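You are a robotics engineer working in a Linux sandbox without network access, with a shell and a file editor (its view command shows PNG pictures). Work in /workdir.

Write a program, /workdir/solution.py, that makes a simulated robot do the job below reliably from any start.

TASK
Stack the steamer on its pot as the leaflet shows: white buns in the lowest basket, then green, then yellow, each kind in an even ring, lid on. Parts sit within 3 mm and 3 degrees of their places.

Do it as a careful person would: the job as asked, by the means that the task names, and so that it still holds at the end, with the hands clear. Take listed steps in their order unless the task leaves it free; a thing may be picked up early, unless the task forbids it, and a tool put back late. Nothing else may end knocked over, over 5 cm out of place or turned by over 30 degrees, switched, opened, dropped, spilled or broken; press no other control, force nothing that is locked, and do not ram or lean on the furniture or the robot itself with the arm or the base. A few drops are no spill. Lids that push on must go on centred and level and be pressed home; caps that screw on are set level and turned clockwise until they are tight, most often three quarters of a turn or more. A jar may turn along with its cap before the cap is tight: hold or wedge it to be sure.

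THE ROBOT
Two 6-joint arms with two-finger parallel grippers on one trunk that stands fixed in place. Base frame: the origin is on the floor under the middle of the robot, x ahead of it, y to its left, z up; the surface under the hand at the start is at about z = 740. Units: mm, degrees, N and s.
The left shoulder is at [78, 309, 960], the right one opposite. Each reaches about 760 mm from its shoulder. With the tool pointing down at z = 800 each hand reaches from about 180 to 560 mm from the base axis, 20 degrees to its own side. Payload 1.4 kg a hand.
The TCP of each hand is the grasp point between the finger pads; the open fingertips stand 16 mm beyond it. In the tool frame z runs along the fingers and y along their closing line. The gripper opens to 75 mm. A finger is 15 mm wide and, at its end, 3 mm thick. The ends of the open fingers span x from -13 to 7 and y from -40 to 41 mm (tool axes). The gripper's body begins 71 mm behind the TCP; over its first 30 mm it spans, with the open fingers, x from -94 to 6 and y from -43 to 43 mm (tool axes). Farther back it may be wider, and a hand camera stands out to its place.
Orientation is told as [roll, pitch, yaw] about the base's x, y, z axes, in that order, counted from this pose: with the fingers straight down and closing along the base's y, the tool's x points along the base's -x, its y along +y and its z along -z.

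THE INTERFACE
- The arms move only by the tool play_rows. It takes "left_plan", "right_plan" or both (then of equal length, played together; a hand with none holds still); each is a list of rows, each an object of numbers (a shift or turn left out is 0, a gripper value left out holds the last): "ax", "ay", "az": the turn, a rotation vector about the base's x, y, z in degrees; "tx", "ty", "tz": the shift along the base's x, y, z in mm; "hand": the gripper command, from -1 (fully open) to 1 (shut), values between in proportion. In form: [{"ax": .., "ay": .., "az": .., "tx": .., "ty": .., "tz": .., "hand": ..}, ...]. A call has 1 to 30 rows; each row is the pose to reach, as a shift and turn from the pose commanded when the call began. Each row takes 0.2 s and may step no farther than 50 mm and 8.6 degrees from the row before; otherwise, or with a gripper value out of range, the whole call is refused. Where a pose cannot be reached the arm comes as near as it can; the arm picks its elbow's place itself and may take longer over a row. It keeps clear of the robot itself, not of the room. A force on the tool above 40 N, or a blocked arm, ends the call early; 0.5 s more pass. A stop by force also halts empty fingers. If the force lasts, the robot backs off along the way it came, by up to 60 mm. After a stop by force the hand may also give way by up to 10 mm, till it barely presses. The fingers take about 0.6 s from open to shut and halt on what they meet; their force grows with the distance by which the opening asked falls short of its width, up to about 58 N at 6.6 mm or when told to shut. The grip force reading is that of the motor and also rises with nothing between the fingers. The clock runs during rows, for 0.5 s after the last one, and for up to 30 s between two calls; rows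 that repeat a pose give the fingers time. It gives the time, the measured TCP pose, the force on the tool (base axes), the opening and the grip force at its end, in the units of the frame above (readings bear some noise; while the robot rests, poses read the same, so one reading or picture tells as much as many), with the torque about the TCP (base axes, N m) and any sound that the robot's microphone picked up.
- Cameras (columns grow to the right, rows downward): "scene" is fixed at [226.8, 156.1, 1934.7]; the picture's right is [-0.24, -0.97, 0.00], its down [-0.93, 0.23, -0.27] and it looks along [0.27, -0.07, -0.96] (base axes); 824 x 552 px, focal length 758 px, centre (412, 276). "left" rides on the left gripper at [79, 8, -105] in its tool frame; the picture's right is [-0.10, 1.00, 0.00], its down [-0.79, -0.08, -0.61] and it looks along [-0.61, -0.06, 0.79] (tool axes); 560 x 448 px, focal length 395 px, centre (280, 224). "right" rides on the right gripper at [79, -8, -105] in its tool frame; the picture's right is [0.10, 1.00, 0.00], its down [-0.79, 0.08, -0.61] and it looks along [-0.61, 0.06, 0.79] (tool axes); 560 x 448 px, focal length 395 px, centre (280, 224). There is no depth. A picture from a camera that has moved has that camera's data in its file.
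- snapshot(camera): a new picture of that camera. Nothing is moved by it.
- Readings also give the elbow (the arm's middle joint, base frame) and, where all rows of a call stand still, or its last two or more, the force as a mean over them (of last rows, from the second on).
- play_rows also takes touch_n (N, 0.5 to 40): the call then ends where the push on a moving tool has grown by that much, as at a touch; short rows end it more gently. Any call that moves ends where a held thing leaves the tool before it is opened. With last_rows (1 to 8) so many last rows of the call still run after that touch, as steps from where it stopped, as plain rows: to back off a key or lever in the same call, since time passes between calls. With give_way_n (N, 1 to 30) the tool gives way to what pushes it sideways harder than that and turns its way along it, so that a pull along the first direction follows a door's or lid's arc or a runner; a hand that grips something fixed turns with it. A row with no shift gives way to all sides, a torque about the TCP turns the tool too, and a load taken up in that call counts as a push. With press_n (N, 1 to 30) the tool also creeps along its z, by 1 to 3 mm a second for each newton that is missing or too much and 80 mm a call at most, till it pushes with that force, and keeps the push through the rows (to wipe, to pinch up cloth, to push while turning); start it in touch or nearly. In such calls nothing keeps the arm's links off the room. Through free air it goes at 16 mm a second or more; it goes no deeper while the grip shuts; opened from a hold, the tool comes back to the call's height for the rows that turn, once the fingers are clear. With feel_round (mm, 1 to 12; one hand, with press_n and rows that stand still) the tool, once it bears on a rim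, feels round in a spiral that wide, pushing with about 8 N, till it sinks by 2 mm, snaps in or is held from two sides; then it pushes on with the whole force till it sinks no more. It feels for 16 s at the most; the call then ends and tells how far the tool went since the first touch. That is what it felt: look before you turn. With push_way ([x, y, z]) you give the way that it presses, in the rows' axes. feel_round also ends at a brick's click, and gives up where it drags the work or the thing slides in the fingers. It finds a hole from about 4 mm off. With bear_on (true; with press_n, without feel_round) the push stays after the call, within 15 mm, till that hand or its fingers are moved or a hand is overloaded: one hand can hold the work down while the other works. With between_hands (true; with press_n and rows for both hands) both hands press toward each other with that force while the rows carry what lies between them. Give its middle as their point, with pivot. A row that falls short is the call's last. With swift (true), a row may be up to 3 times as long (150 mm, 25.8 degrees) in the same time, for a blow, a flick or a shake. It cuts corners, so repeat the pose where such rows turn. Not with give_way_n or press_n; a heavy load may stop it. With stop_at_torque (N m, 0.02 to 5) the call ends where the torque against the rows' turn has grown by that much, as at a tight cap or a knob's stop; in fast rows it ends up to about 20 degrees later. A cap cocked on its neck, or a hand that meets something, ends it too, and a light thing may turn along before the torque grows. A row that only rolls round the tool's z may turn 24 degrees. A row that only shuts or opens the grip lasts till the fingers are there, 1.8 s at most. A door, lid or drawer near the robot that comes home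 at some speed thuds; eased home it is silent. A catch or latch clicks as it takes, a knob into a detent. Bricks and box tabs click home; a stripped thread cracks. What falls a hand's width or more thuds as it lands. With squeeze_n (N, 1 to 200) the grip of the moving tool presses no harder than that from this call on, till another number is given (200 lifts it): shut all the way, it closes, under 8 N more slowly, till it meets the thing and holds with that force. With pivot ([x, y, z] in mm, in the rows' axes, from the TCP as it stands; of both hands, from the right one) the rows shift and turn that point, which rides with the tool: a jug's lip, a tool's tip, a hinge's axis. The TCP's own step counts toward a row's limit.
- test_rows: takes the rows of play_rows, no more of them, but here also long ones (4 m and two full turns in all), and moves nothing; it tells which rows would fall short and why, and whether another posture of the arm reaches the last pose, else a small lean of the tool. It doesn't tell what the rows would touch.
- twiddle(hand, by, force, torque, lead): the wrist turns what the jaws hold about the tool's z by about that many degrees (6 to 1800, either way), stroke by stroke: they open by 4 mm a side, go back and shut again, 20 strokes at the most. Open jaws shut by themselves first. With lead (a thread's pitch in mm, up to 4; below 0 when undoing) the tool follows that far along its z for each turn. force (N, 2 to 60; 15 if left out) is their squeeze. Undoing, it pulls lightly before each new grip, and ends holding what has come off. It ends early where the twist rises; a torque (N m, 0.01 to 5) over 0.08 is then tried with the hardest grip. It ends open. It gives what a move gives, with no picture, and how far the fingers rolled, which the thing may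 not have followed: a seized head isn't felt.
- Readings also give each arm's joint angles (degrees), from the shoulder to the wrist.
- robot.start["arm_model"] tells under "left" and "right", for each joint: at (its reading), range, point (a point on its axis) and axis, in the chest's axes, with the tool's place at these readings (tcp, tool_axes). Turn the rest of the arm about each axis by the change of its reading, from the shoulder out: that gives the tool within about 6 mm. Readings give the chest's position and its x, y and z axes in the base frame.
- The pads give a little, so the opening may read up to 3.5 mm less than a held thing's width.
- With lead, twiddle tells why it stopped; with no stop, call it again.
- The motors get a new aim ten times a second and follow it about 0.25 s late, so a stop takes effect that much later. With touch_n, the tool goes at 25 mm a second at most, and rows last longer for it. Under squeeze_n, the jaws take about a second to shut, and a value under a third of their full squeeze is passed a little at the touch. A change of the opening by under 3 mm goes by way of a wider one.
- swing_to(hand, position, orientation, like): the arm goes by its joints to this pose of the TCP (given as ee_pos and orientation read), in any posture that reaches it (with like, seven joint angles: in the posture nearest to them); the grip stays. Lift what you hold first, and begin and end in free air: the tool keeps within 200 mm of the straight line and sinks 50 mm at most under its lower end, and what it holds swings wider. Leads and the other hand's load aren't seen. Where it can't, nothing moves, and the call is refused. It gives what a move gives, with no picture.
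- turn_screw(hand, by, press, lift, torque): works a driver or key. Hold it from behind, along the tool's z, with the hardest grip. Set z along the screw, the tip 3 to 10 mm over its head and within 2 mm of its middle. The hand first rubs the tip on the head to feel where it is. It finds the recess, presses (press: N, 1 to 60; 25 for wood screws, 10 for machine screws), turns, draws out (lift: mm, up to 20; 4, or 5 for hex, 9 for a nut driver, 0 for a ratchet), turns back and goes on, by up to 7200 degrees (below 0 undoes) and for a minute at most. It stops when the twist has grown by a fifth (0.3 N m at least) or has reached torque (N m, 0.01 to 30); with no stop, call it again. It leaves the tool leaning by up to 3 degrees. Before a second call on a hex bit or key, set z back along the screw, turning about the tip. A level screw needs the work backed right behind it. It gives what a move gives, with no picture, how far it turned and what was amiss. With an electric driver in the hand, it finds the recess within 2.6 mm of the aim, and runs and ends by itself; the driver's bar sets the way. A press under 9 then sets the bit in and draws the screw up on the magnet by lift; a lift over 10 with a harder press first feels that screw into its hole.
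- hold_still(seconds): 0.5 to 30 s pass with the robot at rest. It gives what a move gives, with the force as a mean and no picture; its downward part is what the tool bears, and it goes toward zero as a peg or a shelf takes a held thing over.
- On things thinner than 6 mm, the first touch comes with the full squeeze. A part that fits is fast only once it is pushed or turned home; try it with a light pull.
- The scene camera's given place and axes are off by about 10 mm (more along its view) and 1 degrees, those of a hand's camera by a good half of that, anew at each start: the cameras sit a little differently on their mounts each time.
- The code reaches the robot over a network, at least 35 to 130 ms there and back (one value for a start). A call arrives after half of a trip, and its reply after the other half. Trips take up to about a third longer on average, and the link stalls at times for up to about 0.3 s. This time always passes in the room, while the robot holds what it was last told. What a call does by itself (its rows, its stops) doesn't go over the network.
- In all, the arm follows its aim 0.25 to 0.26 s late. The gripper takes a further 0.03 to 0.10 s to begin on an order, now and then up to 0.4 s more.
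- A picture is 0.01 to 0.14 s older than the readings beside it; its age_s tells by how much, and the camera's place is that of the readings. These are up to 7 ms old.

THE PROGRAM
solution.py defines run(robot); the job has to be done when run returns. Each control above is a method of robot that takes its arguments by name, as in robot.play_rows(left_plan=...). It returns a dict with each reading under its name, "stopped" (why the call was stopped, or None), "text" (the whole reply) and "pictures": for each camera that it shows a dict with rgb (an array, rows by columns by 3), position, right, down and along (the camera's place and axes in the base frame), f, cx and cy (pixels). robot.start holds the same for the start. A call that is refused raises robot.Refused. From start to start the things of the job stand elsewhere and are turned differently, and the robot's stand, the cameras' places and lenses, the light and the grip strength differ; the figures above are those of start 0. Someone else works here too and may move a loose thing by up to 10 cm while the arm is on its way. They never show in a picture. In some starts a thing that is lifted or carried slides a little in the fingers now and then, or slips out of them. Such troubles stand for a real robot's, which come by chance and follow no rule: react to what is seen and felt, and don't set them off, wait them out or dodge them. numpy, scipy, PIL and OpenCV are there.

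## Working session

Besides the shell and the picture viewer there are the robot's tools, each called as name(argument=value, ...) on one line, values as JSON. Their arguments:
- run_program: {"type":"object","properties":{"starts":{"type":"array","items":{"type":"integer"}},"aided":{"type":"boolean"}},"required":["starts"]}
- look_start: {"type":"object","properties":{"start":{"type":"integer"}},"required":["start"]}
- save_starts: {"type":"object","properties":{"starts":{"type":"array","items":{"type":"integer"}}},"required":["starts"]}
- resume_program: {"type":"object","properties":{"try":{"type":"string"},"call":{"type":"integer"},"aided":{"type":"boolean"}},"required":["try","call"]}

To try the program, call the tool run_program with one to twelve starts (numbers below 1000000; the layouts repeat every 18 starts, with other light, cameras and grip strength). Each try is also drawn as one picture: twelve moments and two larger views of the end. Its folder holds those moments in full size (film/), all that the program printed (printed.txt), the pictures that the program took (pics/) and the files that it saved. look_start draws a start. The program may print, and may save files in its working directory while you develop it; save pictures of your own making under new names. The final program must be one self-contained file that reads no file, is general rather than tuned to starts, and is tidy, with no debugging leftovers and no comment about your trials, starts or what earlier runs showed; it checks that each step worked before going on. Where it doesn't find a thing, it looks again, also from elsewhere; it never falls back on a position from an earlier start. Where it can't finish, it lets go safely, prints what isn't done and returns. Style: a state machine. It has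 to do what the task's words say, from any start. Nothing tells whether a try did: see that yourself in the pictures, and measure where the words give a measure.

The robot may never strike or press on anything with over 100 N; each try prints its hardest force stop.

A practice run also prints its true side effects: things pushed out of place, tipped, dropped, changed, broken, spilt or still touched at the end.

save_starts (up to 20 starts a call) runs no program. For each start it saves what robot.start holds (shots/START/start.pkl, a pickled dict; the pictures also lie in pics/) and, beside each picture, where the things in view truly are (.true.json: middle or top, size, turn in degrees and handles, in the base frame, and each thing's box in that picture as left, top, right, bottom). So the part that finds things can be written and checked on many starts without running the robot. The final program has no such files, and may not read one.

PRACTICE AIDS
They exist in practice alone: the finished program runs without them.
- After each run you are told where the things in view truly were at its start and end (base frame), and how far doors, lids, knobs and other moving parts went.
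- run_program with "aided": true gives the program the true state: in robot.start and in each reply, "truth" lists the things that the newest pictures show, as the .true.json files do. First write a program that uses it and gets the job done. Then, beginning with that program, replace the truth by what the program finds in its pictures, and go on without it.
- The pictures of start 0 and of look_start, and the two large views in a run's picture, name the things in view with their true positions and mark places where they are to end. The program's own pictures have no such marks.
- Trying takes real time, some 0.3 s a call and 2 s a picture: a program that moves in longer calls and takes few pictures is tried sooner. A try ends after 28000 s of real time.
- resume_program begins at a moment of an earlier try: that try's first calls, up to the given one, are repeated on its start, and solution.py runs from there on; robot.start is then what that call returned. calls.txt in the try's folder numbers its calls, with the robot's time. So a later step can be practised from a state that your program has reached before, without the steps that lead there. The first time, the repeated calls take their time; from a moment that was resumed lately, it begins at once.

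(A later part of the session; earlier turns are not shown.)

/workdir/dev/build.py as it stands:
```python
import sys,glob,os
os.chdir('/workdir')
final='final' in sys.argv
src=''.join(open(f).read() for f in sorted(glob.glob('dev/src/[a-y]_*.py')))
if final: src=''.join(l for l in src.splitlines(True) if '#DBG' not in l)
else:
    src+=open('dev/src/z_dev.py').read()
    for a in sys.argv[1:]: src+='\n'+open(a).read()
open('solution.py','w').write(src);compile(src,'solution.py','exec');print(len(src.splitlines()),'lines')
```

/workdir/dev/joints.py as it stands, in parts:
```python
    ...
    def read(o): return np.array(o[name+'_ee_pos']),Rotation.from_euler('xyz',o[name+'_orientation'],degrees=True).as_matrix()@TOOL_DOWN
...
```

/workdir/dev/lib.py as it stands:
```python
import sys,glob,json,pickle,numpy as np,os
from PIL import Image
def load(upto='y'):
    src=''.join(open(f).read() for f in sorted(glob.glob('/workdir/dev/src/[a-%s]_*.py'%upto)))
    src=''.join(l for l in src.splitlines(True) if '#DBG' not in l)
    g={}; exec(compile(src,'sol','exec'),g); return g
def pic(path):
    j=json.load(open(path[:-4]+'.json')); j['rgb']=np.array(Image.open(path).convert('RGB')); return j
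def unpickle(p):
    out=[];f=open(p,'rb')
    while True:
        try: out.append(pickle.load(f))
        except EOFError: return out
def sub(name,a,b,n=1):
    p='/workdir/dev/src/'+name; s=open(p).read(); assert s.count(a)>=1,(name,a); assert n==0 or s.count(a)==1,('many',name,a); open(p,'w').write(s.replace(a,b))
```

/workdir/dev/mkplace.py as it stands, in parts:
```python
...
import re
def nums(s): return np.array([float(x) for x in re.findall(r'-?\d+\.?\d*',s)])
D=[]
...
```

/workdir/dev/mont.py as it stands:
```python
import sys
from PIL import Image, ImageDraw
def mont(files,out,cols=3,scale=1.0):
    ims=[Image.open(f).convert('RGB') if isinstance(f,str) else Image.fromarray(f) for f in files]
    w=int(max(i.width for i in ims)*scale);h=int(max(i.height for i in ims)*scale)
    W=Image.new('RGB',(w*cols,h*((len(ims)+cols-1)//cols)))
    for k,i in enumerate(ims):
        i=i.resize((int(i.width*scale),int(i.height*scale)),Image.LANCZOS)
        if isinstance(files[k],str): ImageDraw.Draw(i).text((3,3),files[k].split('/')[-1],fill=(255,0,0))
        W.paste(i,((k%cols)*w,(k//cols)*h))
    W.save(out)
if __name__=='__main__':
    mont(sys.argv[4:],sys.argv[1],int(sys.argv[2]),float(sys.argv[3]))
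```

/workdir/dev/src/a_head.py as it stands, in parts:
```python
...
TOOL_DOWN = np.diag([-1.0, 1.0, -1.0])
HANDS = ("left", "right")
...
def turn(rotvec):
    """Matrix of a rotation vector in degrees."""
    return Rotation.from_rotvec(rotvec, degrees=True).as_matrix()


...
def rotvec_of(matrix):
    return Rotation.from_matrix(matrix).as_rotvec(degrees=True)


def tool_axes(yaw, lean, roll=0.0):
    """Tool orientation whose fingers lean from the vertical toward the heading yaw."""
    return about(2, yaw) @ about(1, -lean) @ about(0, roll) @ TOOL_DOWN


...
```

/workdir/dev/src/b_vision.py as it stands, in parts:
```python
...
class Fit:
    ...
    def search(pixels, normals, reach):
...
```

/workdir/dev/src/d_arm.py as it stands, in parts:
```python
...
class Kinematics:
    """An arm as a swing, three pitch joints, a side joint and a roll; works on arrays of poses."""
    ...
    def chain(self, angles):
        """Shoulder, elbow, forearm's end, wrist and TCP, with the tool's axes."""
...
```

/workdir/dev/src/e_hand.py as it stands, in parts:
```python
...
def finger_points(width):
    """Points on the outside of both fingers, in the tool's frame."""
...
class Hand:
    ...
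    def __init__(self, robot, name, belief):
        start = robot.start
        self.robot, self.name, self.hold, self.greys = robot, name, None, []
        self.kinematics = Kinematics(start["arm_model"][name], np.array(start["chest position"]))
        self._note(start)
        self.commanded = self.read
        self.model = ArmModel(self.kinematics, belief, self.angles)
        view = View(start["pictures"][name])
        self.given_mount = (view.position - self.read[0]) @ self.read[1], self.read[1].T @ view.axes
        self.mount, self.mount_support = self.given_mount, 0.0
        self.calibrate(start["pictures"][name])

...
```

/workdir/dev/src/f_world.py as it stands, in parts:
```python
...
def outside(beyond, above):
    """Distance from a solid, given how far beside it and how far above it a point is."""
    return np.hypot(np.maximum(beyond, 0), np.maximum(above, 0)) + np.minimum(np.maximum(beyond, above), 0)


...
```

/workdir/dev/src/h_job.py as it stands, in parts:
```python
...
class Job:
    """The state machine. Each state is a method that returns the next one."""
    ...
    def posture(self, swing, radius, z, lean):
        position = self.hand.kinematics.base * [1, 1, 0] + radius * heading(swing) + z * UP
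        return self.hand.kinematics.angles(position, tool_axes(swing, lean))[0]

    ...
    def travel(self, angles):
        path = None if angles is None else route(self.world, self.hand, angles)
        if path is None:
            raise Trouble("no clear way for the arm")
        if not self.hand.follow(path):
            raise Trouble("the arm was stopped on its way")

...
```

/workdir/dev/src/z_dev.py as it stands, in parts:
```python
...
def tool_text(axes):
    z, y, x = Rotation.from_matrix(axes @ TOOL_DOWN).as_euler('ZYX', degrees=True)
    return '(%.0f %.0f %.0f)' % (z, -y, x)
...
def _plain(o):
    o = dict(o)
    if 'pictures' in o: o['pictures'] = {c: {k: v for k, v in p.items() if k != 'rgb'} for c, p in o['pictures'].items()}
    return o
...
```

```bash
cd /workdir; grep -h -A12 "CUT" runs/013_start20/debug.txt | head -30; grep -h -B1 -A14 "CUT" runs/013_start19/debug.txt | grep -v "^\[.*slide" | cut -c1-260 | head -60; python3 - <<'EOF'
import sys; sys.path.insert(0,'/workdir/dev')
from lib import *
for run in ('013_start19','013_start20','013_start26'):
    for i,c in enumerate(unpickle('runs/'+run+'/calls.pkl')):
        t=c[2].get('text','')
        if 'out of reach' in t or c[2].get('stopped'): print(run,i,c[2].get('stopped'),[l[:400] for l in t.splitlines() if not l.split(':')[0] in c[2]])
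EOF
```

```text
[193 290 57] CUT left None t: 289.9
left_ee_pos: [253.6, -30.5, 826.5]
left_orientation: [-0.4, 8.8, -169.1]
left_wrist_force: [-0.6, -0.4, 0.1]
left_moment: [0.0, 0.03, -0.01]
left_gripper_width: 50.5
left_gripper_force: 0.1
left_joint angles: [69.9, 29.6, 0.0, 105.5, 43.9, 98.7, -99.3]
left_elbow: [114.1, 159.1, 1190.4]
lef 27.400320079934428
[193 290 57] TROUBLE the arm was stopped on its way 
[193 290 57] STATE recover
[194 291 57]   slide [ 0.1 -0.1 15. ] [-0. -0. -0.] err [-1.3  4.6 -6.6] lag [ 1.4 -4.7  6.6]
[65 99 25] STATE take
[67 107 26] CUT left None t: 106.6
left_ee_pos: [206.8, -275.6, 826.2]
left_orientation: [-10.6, 11.5, 35.8]
left_wrist_force: [0.1, -0.6, -0.1]
left_moment: [-0.03, -0.02, 0.03]
left_gripper_width: 49.4
left_gripper_force: 0.0
left_joint angles: [69.4, 72.7, 0.0, 28.6, 65.4, 81.9, 107.3]
left_elbow: [155.1, 47.1, 1038.9]
le 9.26954805783163
[67 107 26] TROUBLE the arm was stopped on its way 
[67 107 26] STATE recover
[68 107 26] STATE choose
[68 107 26] CHOSEN left white [ 202.4 -264.5  753. ] tool (36 -10 -7) goal [351.8 213.9 830.9] None
[68 107 26] STATE take
[70 110 26] CUT left None t: 110.0
left_ee_pos: [204.4, -273.5, 835.2]
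left_orientation: [-10.1, 11.3, 35.6]
left_wrist_force: [0.4, -1.7, 0.5]
left_moment: [0.0, -0.02, 0.0]
left_gripper_width: 49.4
left_gripper_force: 0.0
left_joint angles: [69.6, 73.0, 0.0, 25.7, 68.5, 81.9, 107.1]
left_elbow: [153.2, 45.7, 1036.2]
left h 18.275925702642446
[70 110 26] TROUBLE the arm was stopped on its way 
[70 110 26] STATE recover
[70 110 26]   SHORT 0.925
[71 111 26] STATE choose
--
[71 111 28] STATE take
[73 114 28] CUT left None t: 114.0
left_ee_pos: [202.7, -272.1, 835.9]
left_orientation: [-10.4, 11.5, 35.6]
left_wrist_force: [-3.1, 12.1, -0.9]
left_moment: [-0.1, -0.03, -0.07]
left_gripper_width: 49.4
left_gripper_force: 0.0
left_joint angles: [69.6, 70.1, 0.0, 31.5, 65.3, 81.9, 107.2]
left_elbow: [150.8, 49.4, 1048.5]
l 19.468822705861974
[73 114 28] TROUBLE the arm was stopped on its way 
[73 114 28] STATE recover
[74 115 28] STATE choose
[74 115 29] CHOSEN left white [ 202.4 -264.5  753. ] tool (36 -10 -7) goal [351.8 213.9 830.9] None
[74 115 29] STATE take
[76 118 29] CUT left None t: 117.9
left_ee_pos: [202.9, -272.2, 828.6]
left_orientation: [-10.0, 11.4, 35.7]
left_wrist_force: [-4.5, 12.2, 0.2]
left_moment: [-0.06, 0.01, -0.02]
left_gripper_width: 49.4
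left_gripper_force: 0.1
left_joint angles: [69.6, 71.0, 0.0, 31.2, 64.9, 81.8, 107.2]
left_elbow: [153.6, 46.8, 1046.0]
le 12.771029647352657
[76 118 29] TROUBLE the arm was stopped on its way 
[76 118 29] STATE recover
[77 119 29] STATE choose
013_start19 67 None []
013_start19 70 None []
013_start19 73 None []
013_start19 76 None []
013_start19 79 None []
013_start19 82 None []
013_start19 183 None []
013_start19 186 None []
013_start19 195 None []
013_start19 200 None []
013_start19 203 None []
013_start19 212 None []
013_start19 217 None []
013_start19 220 None []
013_start20 193 None []
013_start26 166 stopped in row 8 (left hand): the held thing left the tool; the commanded pose is now the measured one []
013_start26 196 None []
013_start26 201 None []
013_start26 204 None []
013_start26 207 None []
013_start26 304 None []
013_start26 382 None []
013_start26 387 None []
013_start26 390 None []
013_start26 393 None []
013_start26 475 None []
013_start26 480 None []
013_start26 483 None []
013_start26 486 None []
013_start26 562 None []
```

```bash
cd /workdir; python3 - <<'EOF'
import sys; sys.path.insert(0,'/workdir/dev')
from lib import *
for run,ii in (('013_start19',(67,70,183,195,200)),('013_start20',(193,)),('013_start26',(166,196,304,382))):
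    C=unpickle('runs/'+run+'/calls.pkl')
    for i in ii:
        t=C[i][2].get('text','')
        print(run,i,list(C[i][2].keys()) if i==67 else '',[l[:500] for l in t.splitlines() if not l.split(':')[0] in C[i][2]], [l for l in t.splitlines() if 'reach' in l])
EOF
cat > dev/x_probe.py <<'EOF'

def run(robot):
    job = Job(robot)
    for name in reversed(HANDS):
        job.hand = job.hands[name]
        job.travel(job.posture((1 if name == 'left' else -1) * 36, 220, 1000, -3))
    rng = np.random.default_rng(0)
    out = []
    for name, count in (('left', 420), ('right', 200)):
        hand = job.hands[name]; kin = hand.kinematics; side = 1 if name == 'left' else -1
        n = 0
        while n < count:
            p = np.array([rng.uniform(150, 330), side * rng.uniform(-420, 480), rng.choice([760, 760, 800, 850, 900, 950])])
            axes = tool_axes(rng.uniform(0, 360), rng.uniform(-15, 50), rng.choice([0, 0, -7, 7]))
            angles, spare = kin.angles(p, axes)
            if spare < 2 or not ((angles > kin.limits[:, 0]) & (angles < kin.limits[:, 1])).all():
                continue
            n += 1
            start = hand.angles
            mid = (start + angles) / 2
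            mid[1:4] = start[1:4]
            via = angles.copy(); via[1:4] = start[1:4]
            pts, ax = kin.chain(np.array([mid, via, angles]))
            shifts = np.c_[pts[:, -1] - hand.commanded[0], rotvec_of(ax @ hand.commanded[1].T)]
            rows = [dict(zip(("tx", "ty", "tz", "ax", "ay", "az"), row)) for row in shifts.tolist()]
            try:
                o = robot.test_rows(**{name + '_plan': rows})
            except robot.Refused as e:
                o = dict(text='REFUSED ' + str(e))
            out.append((name, p, axes, angles, {k: v for k, v in o.items() if k != 'pictures'}, {k: h.angles for k, h in job.hands.items()}))
            if n < 12: print(name, p.round(), tool_text(axes), out[-1][4])
    _pickle.dump((out, _plain(robot.start)), open('probe.pkl', 'wb'))
EOF
python3 dev/build.py dev/x_probe.py
```

```text
013_start19 67 ['stopped', 'text', 't', 'left_ee_pos', 'left_orientation', 'left_wrist_force', 'left_moment', 'left_gripper_width', 'left_gripper_force', 'left_joint angles', 'left_elbow', 'left hand out of reach, approached as far as the arm can', 'right_ee_pos', 'right_orientation', 'right_wrist_force', 'right_moment', 'right_gripper_width', 'right_gripper_force', 'right_joint angles', 'right_elbow', "left joints allow a turn about the tool's z of", 'chest position', 'chest axes', 'truth', 'pictures'] [] ['left hand out of reach, approached as far as the arm can: row 20 (row 20: the arm would meet the other arm; short by 5.0 mm and 0.0 degrees)']
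013_start19 70  [] ['left hand out of reach, approached as far as the arm can: row 2 (row 2: the arm would meet the other arm; short by 16.0 mm and 0.0 degrees)']
013_start19 183  [] ["left hand out of reach, approached as far as the arm can: row 17 (row 17: the arm would meet the robot's body; short by 6.0 mm and 0.0 degrees)"]
013_start19 195  [] ["left hand out of reach, approached as far as the arm can: row 7 (row 7: the arm would meet the robot's body; short by 28.0 mm and 0.0 degrees)"]
013_start19 200  [] ["left hand out of reach, approached as far as the arm can: row 7 (row 7: the arm would meet the robot's body; short by 4.0 mm and 0.0 degrees)"]
013_start20 193  [] ["left hand out of reach, approached as far as the arm can: row 6 (row 6: the arm would meet the robot's body; short by 15.0 mm and 0.0 degrees)"]
013_start26 166  [] []
013_start26 196  [] ["left hand out of reach, approached as far as the arm can: row 20 (row 20: the arm would meet the robot's body; short by 36.0 mm and 0.0 degrees)"]
013_start26 304  [] ['left hand out of reach, approached as far as the arm can: row 1 (row 1: the arm is stretched; short by 0.0 mm and 4.0 degrees)']
013_start26 382  [] ["left hand out of reach, approached as far as the arm can: row 25 (row 25: the arm would meet the robot's body; short by 33.0 mm and 0.0 degrees)"]
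2120 lines
```

run_program(starts=[1], aided=true)

```text
start 1: the program ran to its end; ended at 39 s after 622 calls; force stops 0; side effects: none; picture: runs/014_start1/film.png
truly, at the start (base frame, mm): steamer pot middle [384.0, 192.0, 777.0], turned 90.0 degrees; bamboo basket middle [307.0, 395.0, 771.0], turned -91.0 degrees; pork bun middle [337.0, 29.0, 758.0], turned -152.0 degrees; pork bun middle [558.0, -129.0, 754.0], turned 106.0 degrees; pork bun middle [400.0, -97.0, 758.0], turned -100.0 degrees; bamboo basket middle [308.0, 561.0, 771.0], turned -66.0 degrees; spinach bun middle [276.0, 49.0, 758.0], turned -128.0 degrees; spinach bun middle [322.0, -67.0, 758.0], turned -85.0 degrees; spinach bun middle [257.0, -12.0, 758.0], turned 121.0 degrees; spinach bun middle [254.0, -99.0, 758.0], turned 178.0 degrees; bamboo basket middle [473.0, 393.0, 771.0], turned -41.0 degrees; open dumpling middle [331.0, -261.0, 755.0], turned -27.0 degrees; open dumpling middle [437.0, -179.0, 759.0], turned 44.0 degrees; open dumpling middle [549.0, -30.0, 755.0], turned 28.0 degrees; bamboo lid middle [474.0, 559.0, 770.0], turned -91.0 degrees; parts tray middle [373.0, -71.0, 746.0], turned -90.0 degrees
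truly, at the end (base frame, mm): steamer pot middle [384.0, 192.0, 777.0], turned 90.0 degrees; bamboo basket middle [307.0, 395.0, 771.0], turned -91.0 degrees; pork bun middle [337.0, 29.0, 758.0], turned -152.0 degrees; pork bun middle [558.0, -129.0, 754.0], turned 106.0 degrees; pork bun middle [400.0, -97.0, 758.0], turned -100.0 degrees; bamboo basket middle [308.0, 561.0, 771.0], turned -66.0 degrees; spinach bun middle [276.0, 49.0, 758.0], turned -128.0 degrees; spinach bun middle [322.0, -67.0, 758.0], turned -85.0 degrees; spinach bun middle [257.0, -12.0, 758.0], turned 121.0 degrees; spinach bun middle [254.0, -99.0, 758.0], turned 178.0 degrees; bamboo basket middle [473.0, 393.0, 771.0], turned -41.0 degrees; open dumpling middle [331.0, -261.0, 755.0], turned -27.0 degrees; open dumpling middle [549.0, -30.0, 755.0], turned 28.0 degrees; bamboo lid middle [474.0, 559.0, 770.0], turned -91.0 degrees; parts tray middle [390.0, 477.0, 746.0], turned -91.0 degrees
, 477.0, 746.0], 'size': [335.0, 335.0, 12.0], 'yaw': -91.0, 'tilt': 0, 'foot_top_z': [740.0, 752.0]}]}
right [251. 283. 950.] (111 48 -7) {'stopped': None, 'text': 'every row is in reach', 'every row is in reach': '', 'truth': [{'name': 'steamer pot', 'centre': [384.0, 192.0, 777.0], 'size': [162.0, 231.0, 75.0], 'yaw': 90.0, 'tilt': 0, 'foot_top_z': [740.0, 815.0]}, {'name': 'bamboo basket', 'centre': [307.0, 395.0, 771.0], 'size': [140.0, 140.0, 54.0], 'yaw': -91.0, 'tilt': 0, 'foot_top_z': [744.0, 798.0]}, {'name': 'pork bun', 'centre': [337.0, 29.0, 758.0], 'size': [34.0, 33.0, 29.0], 'yaw': -152.0, 'tilt': 0, 'foot_top_z': [744.0, 773.0]}, {'name': 'pork bun', 'centre': [558.0, -129.0, 754.0], 'size': [34.0, 33.0, 29.0], 'yaw': 106.0, 'tilt': 0, 'foot_top_z': [740.0, 769.0]}, {'name': 'pork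 bun', 'centre': [400.0, -97.0, 758.0], 'size': [34.0, 33.0, 29.0], 'yaw': -100.0, 'tilt': 0, 'foot_top_z': [744.0, 773.0]}, {'name': 'bamboo basket', 'centre': [308.0, 561.0, 771.0], 'size': [140.0, 140.0, 54.0], 'yaw': -66.0, 'tilt': 0, 'foot_top_z': [744.0, 798.0]}, {'name': 'spinach bun', 'centre': [276.0, 49.0, 758.0], 'size': [34.0, 33.0, 29.0], 'yaw': -128.0, 'tilt': 0, 'foot_top_z': [744.0, 773.0]}, {'name': 'spinach bun', 'centre': [322.0, -67.0, 758.0], 'size': [34.0, 33.0, 29.0], 'yaw': -85.0, 'tilt': 0, 'foot_top_z': [744.0, 773.0]}, {'name': 'spinach bun', 'centre': [257.0, -12.0, 758.0], 'size': [34.0, 33.0, 29.0], 'yaw': 121.0, 'tilt': 0, 'foot_top_z': [744.0, 773.0]}, {'name': 'spinach bun', 'centre': [254.0, -99.0, 758.0], 'size': [34.0, 33.0, 29.0], 'yaw': 178.0, 'tilt': 0, 'foot_top_z': [744.0, 773.0]}, {'name': 'bamboo basket', 'centre': [473.0, 393.0, 771.0], 'size': [140.0, 140.0, 54.0], 'yaw': -41.0, 'tilt': 0, 'foot_top_z': [744.0, 798.0]}, {'name': 'open dumpling', 'centre': [331.0, -261.0, 755.0], 'size': [32.0, 31.0, 30.0], 'yaw': -27.0, 'tilt': 0, 'foot_top_z': [740.0, 770.0]}, {'name': 'open dumpling', 'centre': [437.0, -179.0, 759.0], 'size': [32.0, 31.0, 30.0], 'yaw': 44.0, 'tilt': 0, 'foot_top_z': [744.0, 774.0]}, {'name': 'open dumpling', 'centre': [549.0, -30.0, 755.0], 'size': [32.0, 31.0, 30.0], 'yaw': 28.0, 'tilt': 0, 'foot_top_z': [740.0, 770.0]}, {'name': 'bamboo lid', 'centre': [474.0, 559.0, 770.0], 'size': [140.0, 140.0, 51.0], 'yaw': -91.0, 'tilt': 0, 'foot_top_z': [744.0, 795.0]}, {'name': 'parts tray', 'centre': [390.0, 477.0, 746.0], 'size': [335.0, 335.0, 12.0], 'yaw': -91.0, 'tilt': 0, 'foot_top_z': [740.0, 752.0]}]}
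```

```bash
cd /workdir; cat > dev/t17.py <<'EOF'
import sys; sys.path.insert(0,'/workdir/dev')
from show import *
import collections,re
np.set_printoptions(precision=1,suppress=True,linewidth=200)
out,start=pickle.load(open('runs/014_start1/probe.pkl','rb'))
print(collections.Counter((o[0],re.sub(r'-?\d+\.?\d*','N',o[4]['text'])[:230]) for o in out).most_common(20))
for o in out[:60]:
    if 'every' not in o[4]['text']: print(o[0],o[1],o[4]['text'])
EOF
python3 dev/t17.py
```

```text
[(('left', 'every row is in reach'), 290), (('right', 'every row is in reach'), 134), (('left', "left hand would fall short: row N (row N: the arm would meet the robot's body; short by N mm and N degrees; no clear posture reaches the last pose from here)"), 54), (('left', "left hand would fall short: row N (row N: the arm would meet the robot's body; short by N mm and N degrees; no clear posture reaches the last pose from here; it does with the tool turned by [N, N, N] degrees about the base axes)"), 39), (('right', "right hand would fall short: row N (row N: the arm would meet the robot's body; short by N mm and N degrees; no clear posture reaches the last pose from here)"), 31), (('right', "right hand would fall short: row N (row N: the arm would meet the robot's body; short by N mm and N degrees; no clear posture reaches the last pose from here; it does with the tool turned by [N, N, N] degrees about the base axes)"), 22), (('left', 'left hand would fall short: row N, N (row N: joint N at its end (N is at the shoulder); short by N mm and N degrees; another posture of the arm reaches the last pose)'), 16), (('left', 'left hand would fall short: row N, N (row N: joint N at its end (N is at the shoulder); short by N mm and N degrees; no clear posture reaches the last pose from here)'), 8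), (('left', "left hand would fall short: row N (row N: the arm would meet the robot's body; short by N mm and N degrees; another posture of the arm reaches the last pose)"), 5), (('left', 'left hand would fall short: row N, N (row N: joint N at its end (N is at the shoulder); short by N mm and N degrees; no clear posture reaches the last pose from here; it does with the tool turned by [N, N, N] degrees about the bas'), 4), (('right', 'right hand would fall short: row N, N (row N: joint N at its end (N is at the shoulder); short by N mm and N degrees; no clear posture reaches the last pose from here)'), 4), (('right', "right hand would fall short: row N (row N: the arm would meet the robot's body; short by N mm and N degrees; another posture of the arm reaches the last pose)"), 4), (('right', 'right hand would fall short: row N, N (row N: joint N at its end (N is at the shoulder); short by N mm and N degrees; another posture of the arm reaches the last pose)'), 4), (('left', 'left hand would fall short: row N, N (row N: joint N, N at its end (N is at the shoulder); short by N mm and N degrees; another posture of the arm reaches the last pose)'), 2), (('left', 'left hand would fall short: row N (row N: the arm would meet the other arm; short by N mm and N degrees; no clear posture reaches the last pose from here)'), 1), (('left', 'left hand would fall short: row N, N (row N: joint N, N at its end (N is at the shoulder); short by N mm and N degrees; no clear posture reaches the last pose from here)'), 1), (('right', 'right hand would fall short: row N, N (row N: joint N at its end (N is at the shoulder); short by N mm and N degrees; no clear posture reaches the last pose from here; it does with the tool turned by [N, N, N] degrees about the ba'), 1)]
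left [ 264.7 -177.2  760. ] left hand would fall short: row 3 (row 3: the arm would meet the robot's body; short by 99.0 mm and 3.0 degrees; no clear posture reaches the last pose from here)
left [247.  -21.5 760. ] left hand would fall short: row 3 (row 3: the arm would meet the robot's body; short by 65.0 mm and 0.0 degrees; no clear posture reaches the last pose from here; it does with the tool turned by [-9.0, 28.0, 3.0] degrees about the base axes)
left [212.  -32.7 950. ] left hand would fall short: row 2, 3 (row 2: joint 6 at its end (1 is at the shoulder); short by 98.0 mm and 116.0 degrees; another posture of the arm reaches the last pose)
left [255.5  78.7 900. ] left hand would fall short: row 2, 3 (row 2: joint 6 at its end (1 is at the shoulder); short by 83.0 mm and 106.0 degrees; another posture of the arm reaches the last pose)
left [151.8 -91.5 760. ] left hand would fall short: row 3 (row 3: the arm would meet the robot's body; short by 140.0 mm and 3.0 degrees; no clear posture reaches the last pose from here)
left [218.5 -33.2 760. ] left hand would fall short: row 3 (row 3: the arm would meet the robot's body; short by 66.0 mm and 5.0 degrees; no clear posture reaches the last pose from here)
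left [180.1 -64.  950. ] left hand would fall short: row 2, 3 (row 2: joint 4 at its end (1 is at the shoulder); short by 124.0 mm and 140.0 degrees; another posture of the arm reaches the last pose)
left [264.1  26.9 760. ] left hand would fall short: row 3 (row 3: the arm would meet the robot's body; short by 41.0 mm and 1.0 degrees; another posture of the arm reaches the last pose)
left [258.5 169.6 800. ] left hand would fall short: row 3 (row 3: the arm would meet the robot's body; short by 36.0 mm and 1.0 degrees; no clear posture reaches the last pose from here; it does with the tool turned by [-25.0, 12.0, -11.0] degrees about the base axes)
left [ 276.3 -155.5  760. ] left hand would fall short: row 2, 3 (row 2: joint 6 at its end (1 is at the shoulder); short by 93.0 mm and 113.0 degrees; no clear posture reaches the last pose from here; it does with the tool turned by [-6.0, 14.0, -2.0] degrees about the base axes)
left [153.2 102.  800. ] left hand would fall short: row 3 (row 3: the arm would meet the robot's body; short by 77.0 mm and 1.0 degrees; no clear posture reaches the last pose from here)
left [246.5 184.7 760. ] left hand would fall short: row 3 (row 3: the arm would meet the robot's body; short by 44.0 mm and 0.0 degrees; no clear posture reaches the last pose from here; it does with the tool turned by [-20.0, 22.0, 3.0] degrees about the base axes)
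left [ 211.3 -147.1  760. ] left hand would fall short: row 3 (row 3: the arm would meet the robot's body; short by 149.0 mm and 2.0 degrees; no clear posture reaches the last pose from here; it does with the tool turned by [1.0, 15.0, -3.0] degrees about the base axes)
left [164.6 367.7 800. ] left hand would fall short: row 3 (row 3: the arm would meet the robot's body; short by 86.0 mm and 5.0 degrees; no clear posture reaches the last pose from here)
left [203.3  97.  760. ] left hand would fall short: row 3 (row 3: the arm would meet the robot's body; short by 16.0 mm and 1.0 degrees; no clear posture reaches the last pose from here; it does with the tool turned by [-1.0, 15.0, 0.0] degrees about the base axes)
left [ 176.5 -167.2  760. ] left hand would fall short: row 2, 3 (row 2: joint 4 at its end (1 is at the shoulder); short by 165.0 mm and 165.0 degrees; no clear posture reaches the last pose from here)
left [163.8  60.8 850. ] left hand would fall short: row 3 (row 3: the arm would meet the robot's body; short by 27.0 mm and 2.0 degrees; no clear posture reaches the last pose from here)
left [199.3 424.2 760. ] left hand would fall short: row 3 (row 3: the arm would meet the robot's body; short by 3.0 mm and 0.0 degrees; no clear posture reaches the last pose from here; it does with the tool turned by [-14.0, -5.0, 0.0] degrees about the base axes)
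left [ 209.7 -198.9  760. ] left hand would fall short: row 2, 3 (row 2: joint 6 at its end (1 is at the shoulder); short by 96.0 mm and 94.0 degrees; no clear posture reaches the last pose from here)
left [ 177.6 -216.9  760. ] left hand would fall short: row 3 (row 3: the arm would meet the robot's body; short by 190.0 mm and 15.0 degrees; no clear posture reaches the last pose from here)
```

```bash
cd /workdir; cat > dev/t18.py <<'EOF'
import sys; sys.path.insert(0,'/workdir/dev')
from show import *
import collections,re
from scipy.optimize import minimize
np.set_printoptions(precision=1,suppress=True,linewidth=200)
out,start=pickle.load(open('runs/014_start1/probe.pkl','rb'))
K={n:Kinematics(start['arm_model'][n],np.array(start['chest position'])) for n in HANDS}
print(K['left'].base,K['left'].links,K['left'].tcp,K['left'].limits.T,K['left'].shoulder)
def body(name,angles):
    side=1 if name=='left' else -1
    cam=np.array([79,8*side,-105.]); along=np.array([-0.61,-0.06*side,0.79])
    c=cam-14*along
    balls = [(x, y, -86, 16) for x in (-9, -44, -79) for y in (-34, 0, 34)]
    balls += [(-44, 0, -125, 40), (-44, 0, -166, 48), (*c,18)]+[(*(c+s*(np.array([-44,0,-140])-c)),8) for s in (.2,.4,.6)]
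    names=['body']*9+['motor','wrist','cam']+['stalk']*3
    fp=finger_points(75); balls=np.vstack([np.pad(fp,((0,0),(0,1))),balls]); names=['finger']*len(fp)+names+['end','fore1','fore2']
    links,axes=K[name].chain(angles)
    forearm = links[..., 2:3, :] + np.array([[0], [0.3], [0.6]]) * (links[..., 1:2, :] - links[..., 2:3, :])
    points = links[..., 4:, :] + balls[:, :3] @ np.swapaxes(axes, -1, -2)
    return np.concatenate([points, forearm], -2), np.r_[balls[:, 3], 50, 45, 45],names
free=[];hit=[];bound=[]
for name,p,axes,angles,o,st in out:
    t=o['text']
    if 'every' in t: free.append((name,angles))
    elif t.startswith(name+' hand would fall short: row 3 (') and "robot's body" in t:
        s,dg=[float(x) for x in re.search(r'short by (\S+) mm and (\S+) deg',t).groups()]
        via=angles.copy(); via[1:4]=st[name][1:4]; pv,av=K[name].chain(via); pv=pv[-1]
        f=s/np.linalg.norm(pv-p); pb=p+f*(pv-p); ab=turn(f*rotvec_of(av@axes.T))@axes
        bound.append((name,K[name].angles(pb,ab)[0],s)); hit.append((name,angles))
def gaps(P,r,q):
    F,T,B,W=q
    return outside(outside(P[...,0]-F,abs(P[...,1])-W),abs(P[...,2]-(T+B)/2)-(T-B)/2)-r
PB=np.array([body(n,a)[0] for n,a,s in bound]); r,names=body('left',bound[0][1])[1:]
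PF=np.array([body(n,a)[0] for n,a in free]); PH=np.array([body(n,a)[0] for n,a in hit])
def cost(q): 
    g=gaps(PB,r,q).min(1); return np.log1p((g/4)**2).sum()+np.log1p((np.minimum(gaps(PF,r,q).min(1),0)/4)**2).sum()
res=minimize(cost,[170,900,850,420],method='Powell'); q=res.x; print(q,res.fun)
g=gaps(PB,r,q)
rows=sorted(zip([names[k] for k in g.argmin(1)],g.min(1).round(),[P[k].round().tolist() for P,k in zip(PB,g.argmin(1))],[b[0][0] for b in bound]))
for x in rows: print(x)
g=gaps(PF,r,q); print('free but inside',sorted((g[i].min().round(),names[g[i].argmin()],PF[i][g[i].argmin()].round().tolist()) for i in np.flatnonzero(g.min(1)<3)))
EOF
python3 dev/t18.py | sed 's/np.float64//g' | awk 'NR<=3{print;next}{printf "%s  ", $0; if(NR%2)print ""}'
```

```text
[ 60.1 299.9 960.1] [264.  252.3  74.1] [ 43.9  -0.  166.3] [[-171.   -86.     6.   -72.2  -86.  -116. ]
 [ 146.   116.   140.    99.8   86.   116. ]] 20.0124960961895
[165.3 858.  833.6 499.8] 109.248526861603
('body', (-10.0), [172.0, 445.0, 849.0], 'l')  ('cam', (-10.0), [143.0, -36.0, 866.0], 'r')  
('cam', (-10.0), [168.0, -326.0, 865.0], 'r')  ('cam', (-9.0), [78.0, 149.0, 867.0], 'r')  
('cam', (-9.0), [100.0, -18.0, 867.0], 'l')  ('cam', (-8.0), [75.0, 20.0, 868.0], 'l')  
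('cam', (-8.0), [80.0, -5.0, 868.0], 'l')  ('cam', (-8.0), [105.0, -116.0, 868.0], 'l')  
('cam', (-8.0), [130.0, -81.0, 868.0], 'l')  ('cam', (-8.0), [142.0, -123.0, 868.0], 'l')  
('cam', (-8.0), [163.0, -118.0, 868.0], 'l')  ('cam', (-8.0), [166.0, 21.0, 868.0], 'l')  
('cam', (-7.0), [121.0, 45.0, 869.0], 'r')  ('cam', (-6.0), [92.0, 96.0, 870.0], 'l')  
('cam', (-6.0), [107.0, -37.0, 870.0], 'l')  ('cam', (-6.0), [145.0, -105.0, 870.0], 'l')  
('cam', (-6.0), [156.0, 93.0, 870.0], 'l')  ('cam', (-6.0), [160.0, -360.0, 870.0], 'r')  
('cam', (-5.0), [129.0, -139.0, 871.0], 'r')  ('cam', (-5.0), [134.0, 104.0, 871.0], 'l')  
('cam', (-5.0), [145.0, -98.0, 871.0], 'r')  ('cam', (-5.0), [149.0, 374.0, 871.0], 'l')  
('cam', (-5.0), [154.0, -25.0, 871.0], 'r')  ('cam', (-4.0), [107.0, -87.0, 872.0], 'r')  
('cam', (-4.0), [142.0, 134.0, 871.0], 'l')  ('cam', (-4.0), [150.0, 169.0, 872.0], 'l')  
('cam', (-4.0), [179.0, -85.0, 862.0], 'r')  ('cam', (-2.0), [181.0, -65.0, 857.0], 'r')  
('cam', (-0.0), [78.0, -137.0, 876.0], 'l')  ('finger', (-12.0), [147.0, -454.0, 846.0], 'r')  
('finger', (-11.0), [130.0, 454.0, 847.0], 'l')  ('finger', (-6.0), [156.0, 444.0, 852.0], 'l')  
('finger', (-2.0), [163.0, -68.0, 856.0], 'l')  ('finger', (-2.0), [164.0, 12.0, 855.0], 'l')  
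('finger', (-1.0), [117.0, -92.0, 857.0], 'l')  ('finger', (-1.0), [149.0, -47.0, 857.0], 'l')  
('finger', (-1.0), [154.0, -40.0, 857.0], 'l')  ('finger', (-1.0), [159.0, 90.0, 857.0], 'l')  
('finger', (-1.0), [161.0, -28.0, 857.0], 'l')  ('finger', (-1.0), [163.0, -77.0, 857.0], 'l')  
('finger', (-1.0), [163.0, -71.0, 857.0], 'l')  ('finger', (-1.0), [164.0, -38.0, 857.0], 'r')  
('finger', (-1.0), [164.0, -17.0, 857.0], 'l')  ('finger', (-1.0), [164.0, 202.0, 855.0], 'l')  
('finger', (-1.0), [164.0, 418.0, 853.0], 'l')  ('finger', (-1.0), [165.0, -169.0, 853.0], 'r')  
('finger', (0.0), [107.0, 22.0, 858.0], 'l')  ('finger', (-0.0), [113.0, -43.0, 858.0], 'l')  
('finger', (-0.0), [121.0, 144.0, 858.0], 'r')  ('finger', (-0.0), [121.0, 500.0, 834.0], 'l')  
('finger', (-0.0), [125.0, -52.0, 858.0], 'r')  ('finger', (0.0), [128.0, -2.0, 858.0], 'r')  
('finger', (0.0), [129.0, 118.0, 858.0], 'r')  ('finger', (-0.0), [138.0, -108.0, 858.0], 'l')  
('finger', (0.0), [146.0, 18.0, 858.0], 'r')  ('finger', (-0.0), [146.0, 424.0, 858.0], 'l')  
('finger', (0.0), [147.0, 5.0, 858.0], 'l')  ('finger', (-0.0), [147.0, 141.0, 858.0], 'l')  
('finger', (-0.0), [149.0, 33.0, 858.0], 'l')  ('finger', (-0.0), [150.0, -22.0, 858.0], 'l')  
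('finger', (0.0), [152.0, -425.0, 858.0], 'r')  ('finger', (0.0), [153.0, 45.0, 858.0], 'l')  
('finger', (0.0), [154.0, 51.0, 858.0], 'l')  ('finger', (0.0), [155.0, 62.0, 858.0], 'r')  
('finger', (-0.0), [157.0, 151.0, 858.0], 'l')  ('finger', (0.0), [158.0, -29.0, 858.0], 'l')  
('finger', (0.0), [160.0, -167.0, 858.0], 'r')  ('finger', (0.0), [160.0, -45.0, 858.0], 'l')  
('finger', (-0.0), [160.0, 53.0, 858.0], 'l')  ('finger', (0.0), [162.0, -120.0, 858.0], 'l')  
('finger', (0.0), [163.0, -43.0, 858.0], 'r')  ('finger', (0.0), [163.0, -14.0, 858.0], 'r')  
('finger', (0.0), [163.0, -7.0, 858.0], 'l')  ('finger', (0.0), [163.0, 187.0, 858.0], 'l')  
('finger', (-0.0), [164.0, -40.0, 858.0], 'l')  ('finger', (0.0), [165.0, -190.0, 856.0], 'r')  
('finger', (-0.0), [165.0, -44.0, 855.0], 'l')  ('finger', (-0.0), [165.0, -1.0, 851.0], 'r')  
('finger', (-0.0), [165.0, 166.0, 856.0], 'l')  ('finger', (-0.0), [165.0, 247.0, 855.0], 'l')  
('finger', (0.0), [166.0, -108.0, 852.0], 'l')  ('finger', (0.0), [166.0, -99.0, 857.0], 'r')  
('finger', (0.0), [166.0, -85.0, 854.0], 'r')  ('finger', (1.0), [104.0, 20.0, 859.0], 'l')  
('finger', (1.0), [107.0, 127.0, 859.0], 'r')  ('finger', (1.0), [109.0, -183.0, 859.0], 'l')  
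('finger', (1.0), [109.0, 47.0, 859.0], 'l')  ('finger', (1.0), [110.0, -26.0, 859.0], 'l')  
('finger', (1.0), [114.0, -114.0, 859.0], 'l')  ('finger', (1.0), [118.0, -39.0, 859.0], 'l')  
('finger', (1.0), [122.0, 70.0, 859.0], 'r')  ('finger', (1.0), [123.0, -9.0, 859.0], 'r')  
('finger', (1.0), [123.0, 55.0, 859.0], 'l')  ('finger', (1.0), [124.0, -28.0, 859.0], 'l')  
('finger', (1.0), [125.0, 49.0, 859.0], 'l')  ('finger', (1.0), [126.0, -77.0, 859.0], 'l')  
('finger', (1.0), [129.0, 170.0, 859.0], 'l')  ('finger', (1.0), [133.0, -112.0, 859.0], 'l')  
('finger', (1.0), [141.0, 20.0, 859.0], 'r')  ('finger', (1.0), [144.0, -121.0, 859.0], 'l')  
('finger', (1.0), [144.0, 127.0, 859.0], 'r')  ('finger', (1.0), [146.0, -164.0, 859.0], 'r')  
('finger', (1.0), [146.0, -25.0, 859.0], 'r')  ('finger', (1.0), [146.0, -22.0, 859.0], 'l')  
('finger', (1.0), [148.0, 88.0, 859.0], 'l')  ('finger', (1.0), [153.0, -81.0, 859.0], 'l')  
('finger', (1.0), [159.0, -172.0, 859.0], 'l')  ('finger', (1.0), [159.0, -30.0, 859.0], 'l')  
('finger', (1.0), [160.0, -116.0, 859.0], 'l')  ('finger', (1.0), [161.0, -34.0, 859.0], 'l')  
('finger', (1.0), [161.0, 36.0, 859.0], 'r')  ('finger', (1.0), [161.0, 48.0, 859.0], 'r')  
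('finger', (1.0), [162.0, 101.0, 859.0], 'l')  ('finger', (1.0), [162.0, 120.0, 859.0], 'l')  
('finger', (1.0), [164.0, -335.0, 859.0], 'r')  ('finger', (1.0), [164.0, -22.0, 859.0], 'r')  
('finger', (1.0), [166.0, 100.0, 854.0], 'r')  ('finger', (1.0), [166.0, 174.0, 853.0], 'l')  
('finger', (2.0), [113.0, -97.0, 860.0], 'l')  ('finger', (2.0), [117.0, 13.0, 860.0], 'r')  
('finger', (2.0), [122.0, -10.0, 860.0], 'r')  ('finger', (2.0), [123.0, 49.0, 860.0], 'r')  
('finger', (2.0), [127.0, 24.0, 860.0], 'r')  ('finger', (2.0), [129.0, 131.0, 860.0], 'r')  
('finger', (2.0), [130.0, 62.0, 859.0], 'r')  ('finger', (2.0), [132.0, -96.0, 860.0], 'l')  
('finger', (2.0), [138.0, -27.0, 860.0], 'r')  ('finger', (2.0), [138.0, -24.0, 860.0], 'r')  
('finger', (2.0), [149.0, -109.0, 860.0], 'r')  ('finger', (2.0), [153.0, 79.0, 860.0], 'l')  
('finger', (2.0), [157.0, -151.0, 860.0], 'l')  ('finger', (2.0), [163.0, -142.0, 860.0], 'r')  
('finger', (2.0), [165.0, 136.0, 860.0], 'l')  ('finger', (2.0), [167.0, -167.0, 859.0], 'r')  
('finger', (2.0), [167.0, -91.0, 856.0], 'l')  ('finger', (2.0), [167.0, 100.0, 855.0], 'l')  
('finger', (3.0), [141.0, -35.0, 861.0], 'l')  ('finger', (3.0), [152.0, 404.0, 861.0], 'l')  
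('finger', (3.0), [153.0, 227.0, 861.0], 'l')  ('finger', (3.0), [154.0, -105.0, 861.0], 'l')  
('finger', (3.0), [168.0, -201.0, 848.0], 'r')  ('finger', (3.0), [168.0, 142.0, 855.0], 'l')  
('finger', (3.0), [168.0, 142.0, 859.0], 'l')  ('finger', (5.0), [170.0, 44.0, 854.0], 'l')  
('finger', (10.0), [156.0, -168.0, 868.0], 'r')  ('finger', (11.0), [176.0, -5.0, 852.0], 'l')  
('finger', (26.0), [165.0, 331.0, 884.0], 'l')  ('finger', (40.0), [157.0, 294.0, 898.0], 'l')  
('finger', (40.0), [204.0, -402.0, 865.0], 'r')  ('finger', (41.0), [166.0, -349.0, 899.0], 'r')  
('finger', (42.0), [143.0, 358.0, 900.0], 'l')  ('finger', (42.0), [167.0, 175.0, 900.0], 'l')  
('finger', (58.0), [223.0, 337.0, 868.0], 'l')  ('finger', (80.0), [176.0, -351.0, 937.0], 'r')  
('finger', (108.0), [243.0, -316.0, 932.0], 'r')  free but inside [((-11.0), 'cam', [89.0, -98.0, 865.0]), ((-9.0), 'cam', [172.0, 40.0, 864.0]), ((-8.0), 'cam', [125.0, 68.0, 868.0]), ((-5.0), 'cam', [72.0, 24.0, 871.0]), ((-5.0), 'cam', [174.0, -327.0, 867.0]), ((-2.0), 'cam', [172.0, 283.0, 872.0]), ((-2.0), 'cam', [177.0, 122.0, 869.0]), ((1.0), 'finger', [167.0, -207.0, 857.0])]  
```

```bash
cd /workdir; ls shots shots/0 shots/0/pics; cat > dev/layouts.py <<'EOF'
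import sys; sys.path.insert(0,'/workdir/dev')
from lib import *
NM={'pork bun':'white','spinach bun':'green','open dumpling':'yellow','steamer pot':'pot','bamboo basket':'basket','bamboo lid':'lid','parts tray':'tray'}
def layout(k):
    T=[]
    def add(t):
        if t['name'] in NM and not any(NM[t['name']]==u[0] and np.linalg.norm(np.array(t['centre'])-u[1])<8 for u in T): T.append((NM[t['name']],np.array(t['centre']),t['yaw'],t['foot_top_z'][0]))
    for f in glob.glob('/workdir/shots/%d/pics/*.true.json'%k):
        j=json.load(open(f))
        for t in (j if isinstance(j,list) else j.get('things',j.get('truth',[]))): add(t)
    return T
if __name__=='__main__':
    print(open(glob.glob('/workdir/shots/0/pics/*.true.json')[0]).read()[:600])
    for k in range(18):
        T=layout(k); print(k,{n:sum(t[0]==n for t in T) for n in NM.values()})
EOF
python3 dev/layouts.py
```

```text
shots:
0
1
10
11
12
13
14
15
16
17
2
3
4
5
6
7
8
9

shots/0:
pics
start.pkl

shots/0/pics:
000_left.json
000_left.png
000_left.true.json
000_right.json
000_right.png
000_right.true.json
000_scene.json
000_scene.png
000_scene.true.json
{"time_s": 0.0, "things": [{"name": "steamer pot", "centre": [513.0, 140.0, 777.0], "size": [162.0, 231.0, 75.0], "yaw": -90.0, "tilt": 0, "foot_top_z": [740.0, 815.0], "box": [332, 221, 440, 366]}, {"name": "bamboo basket", "centre": [406.0, 350.0, 771.0], "size": [140.0, 140.0, 54.0], "yaw": -91.0, "tilt": 0, "foot_top_z": [744.0, 798.0], "box": [219, 349, 318, 447]}, {"name": "pork bun", "centre": [643.0, -216.0, 754.0], "size": [34.0, 33.0, 29.0], "yaw": -123.0, "tilt": 0, "foot_top_z": [740.0, 769.0], "box": [568, 160, 589, 181]}, {"name": "pork bun", "centre": [343.0, 110.0, 754.0], "siz
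0 {'white': 5, 'green': 5, 'yellow': 2, 'pot': 1, 'basket': 3, 'lid': 0, 'tray': 0}
1 {'white': 3, 'green': 4, 'yellow': 3, 'pot': 1, 'basket': 3, 'lid': 1, 'tray': 1}
2 {'white': 5, 'green': 5, 'yellow': 2, 'pot': 1, 'basket': 3, 'lid': 0, 'tray': 0}
3 {'white': 5, 'green': 5, 'yellow': 2, 'pot': 1, 'basket': 3, 'lid': 0, 'tray': 0}
4 {'white': 5, 'green': 5, 'yellow': 2, 'pot': 1, 'basket': 3, 'lid': 0, 'tray': 0}
5 {'white': 5, 'green': 5, 'yellow': 2, 'pot': 1, 'basket': 3, 'lid': 0, 'tray': 0}
6 {'white': 5, 'green': 5, 'yellow': 2, 'pot': 1, 'basket': 3, 'lid': 0, 'tray': 0}
7 {'white': 5, 'green': 5, 'yellow': 2, 'pot': 1, 'basket': 3, 'lid': 0, 'tray': 0}
8 {'white': 5, 'green': 5, 'yellow': 2, 'pot': 1, 'basket': 3, 'lid': 0, 'tray': 0}
9 {'white': 5, 'green': 5, 'yellow': 2, 'pot': 1, 'basket': 3, 'lid': 0, 'tray': 0}
10 {'white': 5, 'green': 5, 'yellow': 2, 'pot': 1, 'basket': 3, 'lid': 0, 'tray': 0}
11 {'white': 5, 'green': 5, 'yellow': 2, 'pot': 1, 'basket': 3, 'lid': 0, 'tray': 0}
12 {'white': 5, 'green': 5, 'yellow': 2, 'pot': 1, 'basket': 3, 'lid': 0, 'tray': 0}
13 {'white': 5, 'green': 5, 'yellow': 2, 'pot': 1, 'basket': 3, 'lid': 0, 'tray': 0}
14 {'white': 5, 'green': 5, 'yellow': 2, 'pot': 1, 'basket': 3, 'lid': 0, 'tray': 0}
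15 {'white': 5, 'green': 5, 'yellow': 2, 'pot': 1, 'basket': 3, 'lid': 0, 'tray': 0}
16 {'white': 5, 'green': 5, 'yellow': 2, 'pot': 1, 'basket': 3, 'lid': 0, 'tray': 0}
17 {'white': 5, 'green': 5, 'yellow': 2, 'pot': 1, 'basket': 3, 'lid': 0, 'tray': 0}
```

```bash
cd /workdir; cat > dev/t19.py <<'EOF'
exec(open('/workdir/dev/t18.py').read().split("PB=np.array")[0])
q=[165,858,820,445]
PB=np.array([body(n,a)[0] for n,a,s in bound]); r,names=body('left',bound[0][1])[1:]
g=gaps(PB,r,q); fg=g[:,np.array(names)=='finger'].min(1); ci=names.index('cam')
cams=[b for b,x,f in zip(bound,g,fg) if x[ci]<3 and f>6]
PF=np.array([body(n,a)[0] for n,a in free]); frees=[b for b,x in zip(free,gaps(PF,r,q)) if x[ci]<15]
print(len(cams),len(frees))
def camaxes(name):
    p=start['pictures'][name]; R=Rotation.from_euler('xyz',start[name+'_orientation'],degrees=True).as_matrix()@TOOL_DOWN
    return (np.array(p['position'])-start[name+'_ee_pos'])@R, R.T@np.c_[p['right'],p['down'],p['along']]
CA={n:camaxes(n) for n in HANDS}; print(CA['left'])
G=np.array([(a,b,c) for a in(-1,0,1) for b in(-1,0,1) for c in(-1,0,1)])
def cg(b,v,tool=False):
    L,A=K[b[0]].chain(b[1]); c,ax=CA[b[0]]
    P=c+ax@np.r_[0,v[:2]]+(G*abs(v[2:5]))@(np.eye(3) if tool else ax).T
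    return gaps(L[-1]+P@A.T,0,q).min()
for tool in (False,True):
    f=lambda v: sum(np.log1p(((cg(b,v,tool)-0.7)/1.5)**2) for b in cams)+sum(min(cg(b,v,tool),0)**2 for b in frees)
    res=minimize(f,[0,-14,11,11,11],method='Powell'); print(tool,res.x,res.fun,np.array([cg(b,res.x,tool) for b in cams]))
print('others')
for b,x,P in zip(bound,g,PB):
    if x.min()>8:
        base=K[b[0]].base; oth=K['left' if b[0]=='right' else 'right'].base
        d=np.minimum(np.hypot(*(P-base)[:,:2].T),np.hypot(*(P-oth)[:,:2].T))-r; k=d.argmin(); print(b[0],names[k],d[k].round(),P[k].round(),b[1].round(),b[2])
EOF
python3 dev/t19.py
```

```text
[ 60.1 299.9 960.1] [264.  252.3  74.1] [ 43.9  -0.  166.3] [[-171.   -86.     6.   -72.2  -86.  -116. ]
 [ 146.   116.   140.    99.8   86.   116. ]] 20.0124960961895
26 29
(array([  79.6,    8. , -105.4]), array([[-0.1, -0.8, -0.6],
       [ 1. , -0.1, -0.1],
       [ 0. , -0.6,  0.8]]))
False [  5.2 -13.1  11.3  11.    7.8] 11.860574989249312 [ 0.7  2.2  3.2  1.7  1.6 -0.3  4.3  0.7  1.5  0.   1.4  0.2  0.6  1.6  2.9  1.1  1.1  1.2  0.9  2.  -2.2  0.3 -0.3 -0.1  0.1 -0.2]
True [  7.8 -10.4   7.   13.7  12.7] 19.67019026771128 [ 1.4  2.6  3.7  3.3  1.7 -0.8  4.9  0.8  0.9  0.8  2.3  0.3  0.1  1.   2.9  1.4  1.   3.7  0.7  2.7 -1.5  0.1 -1.   5.1  2.3  0.1]
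others
left fore2 174.0 [ 179.  116. 1134.] [-57.  27. 101.  50.   5.  60.] 41.0
left fore2 -24.0 [  40.  307. 1173.] [-20. -32. 128.  82. -22. -82.] 26.0
left fore1 -14.0 [  88.  285. 1155.] [-29. -39. 132.  62.  12.  21.] 18.0
left fore2 7.0 [ 112.  300. 1177.] [  0. -13. 127.  60.  -2. -11.] 25.0
left fore1 -12.0 [  93.  296. 1155.] [ -7. -38. 132.  80. -31. -66.] 20.0
left fore2 -13.0 [  39.  276. 1160.] [ 49. -35. 134.  76.  10. -79.] 8.0
right fore2 -8.0 [  47. -265. 1161.] [-69. -37. 133.  80. -40. -82.] 25.0
right fore2 -6.0 [  90. -275. 1179.] [ 41. -17. 126.  63.  -2.  -9.] 37.0
right fore1 -29.0 [  44. -304. 1164.] [ 14. -52. 129.  78.  26.  41.] 6.0
right fore2 12.0 [ 111. -326. 1176.] [-27. -12. 127.  59.  -8.  -8.] 20.0
right fore2 -9.0 [  24. -300. 1179.] [ -1. -36. 123.  68.  -9.  -4.] 5.0
```

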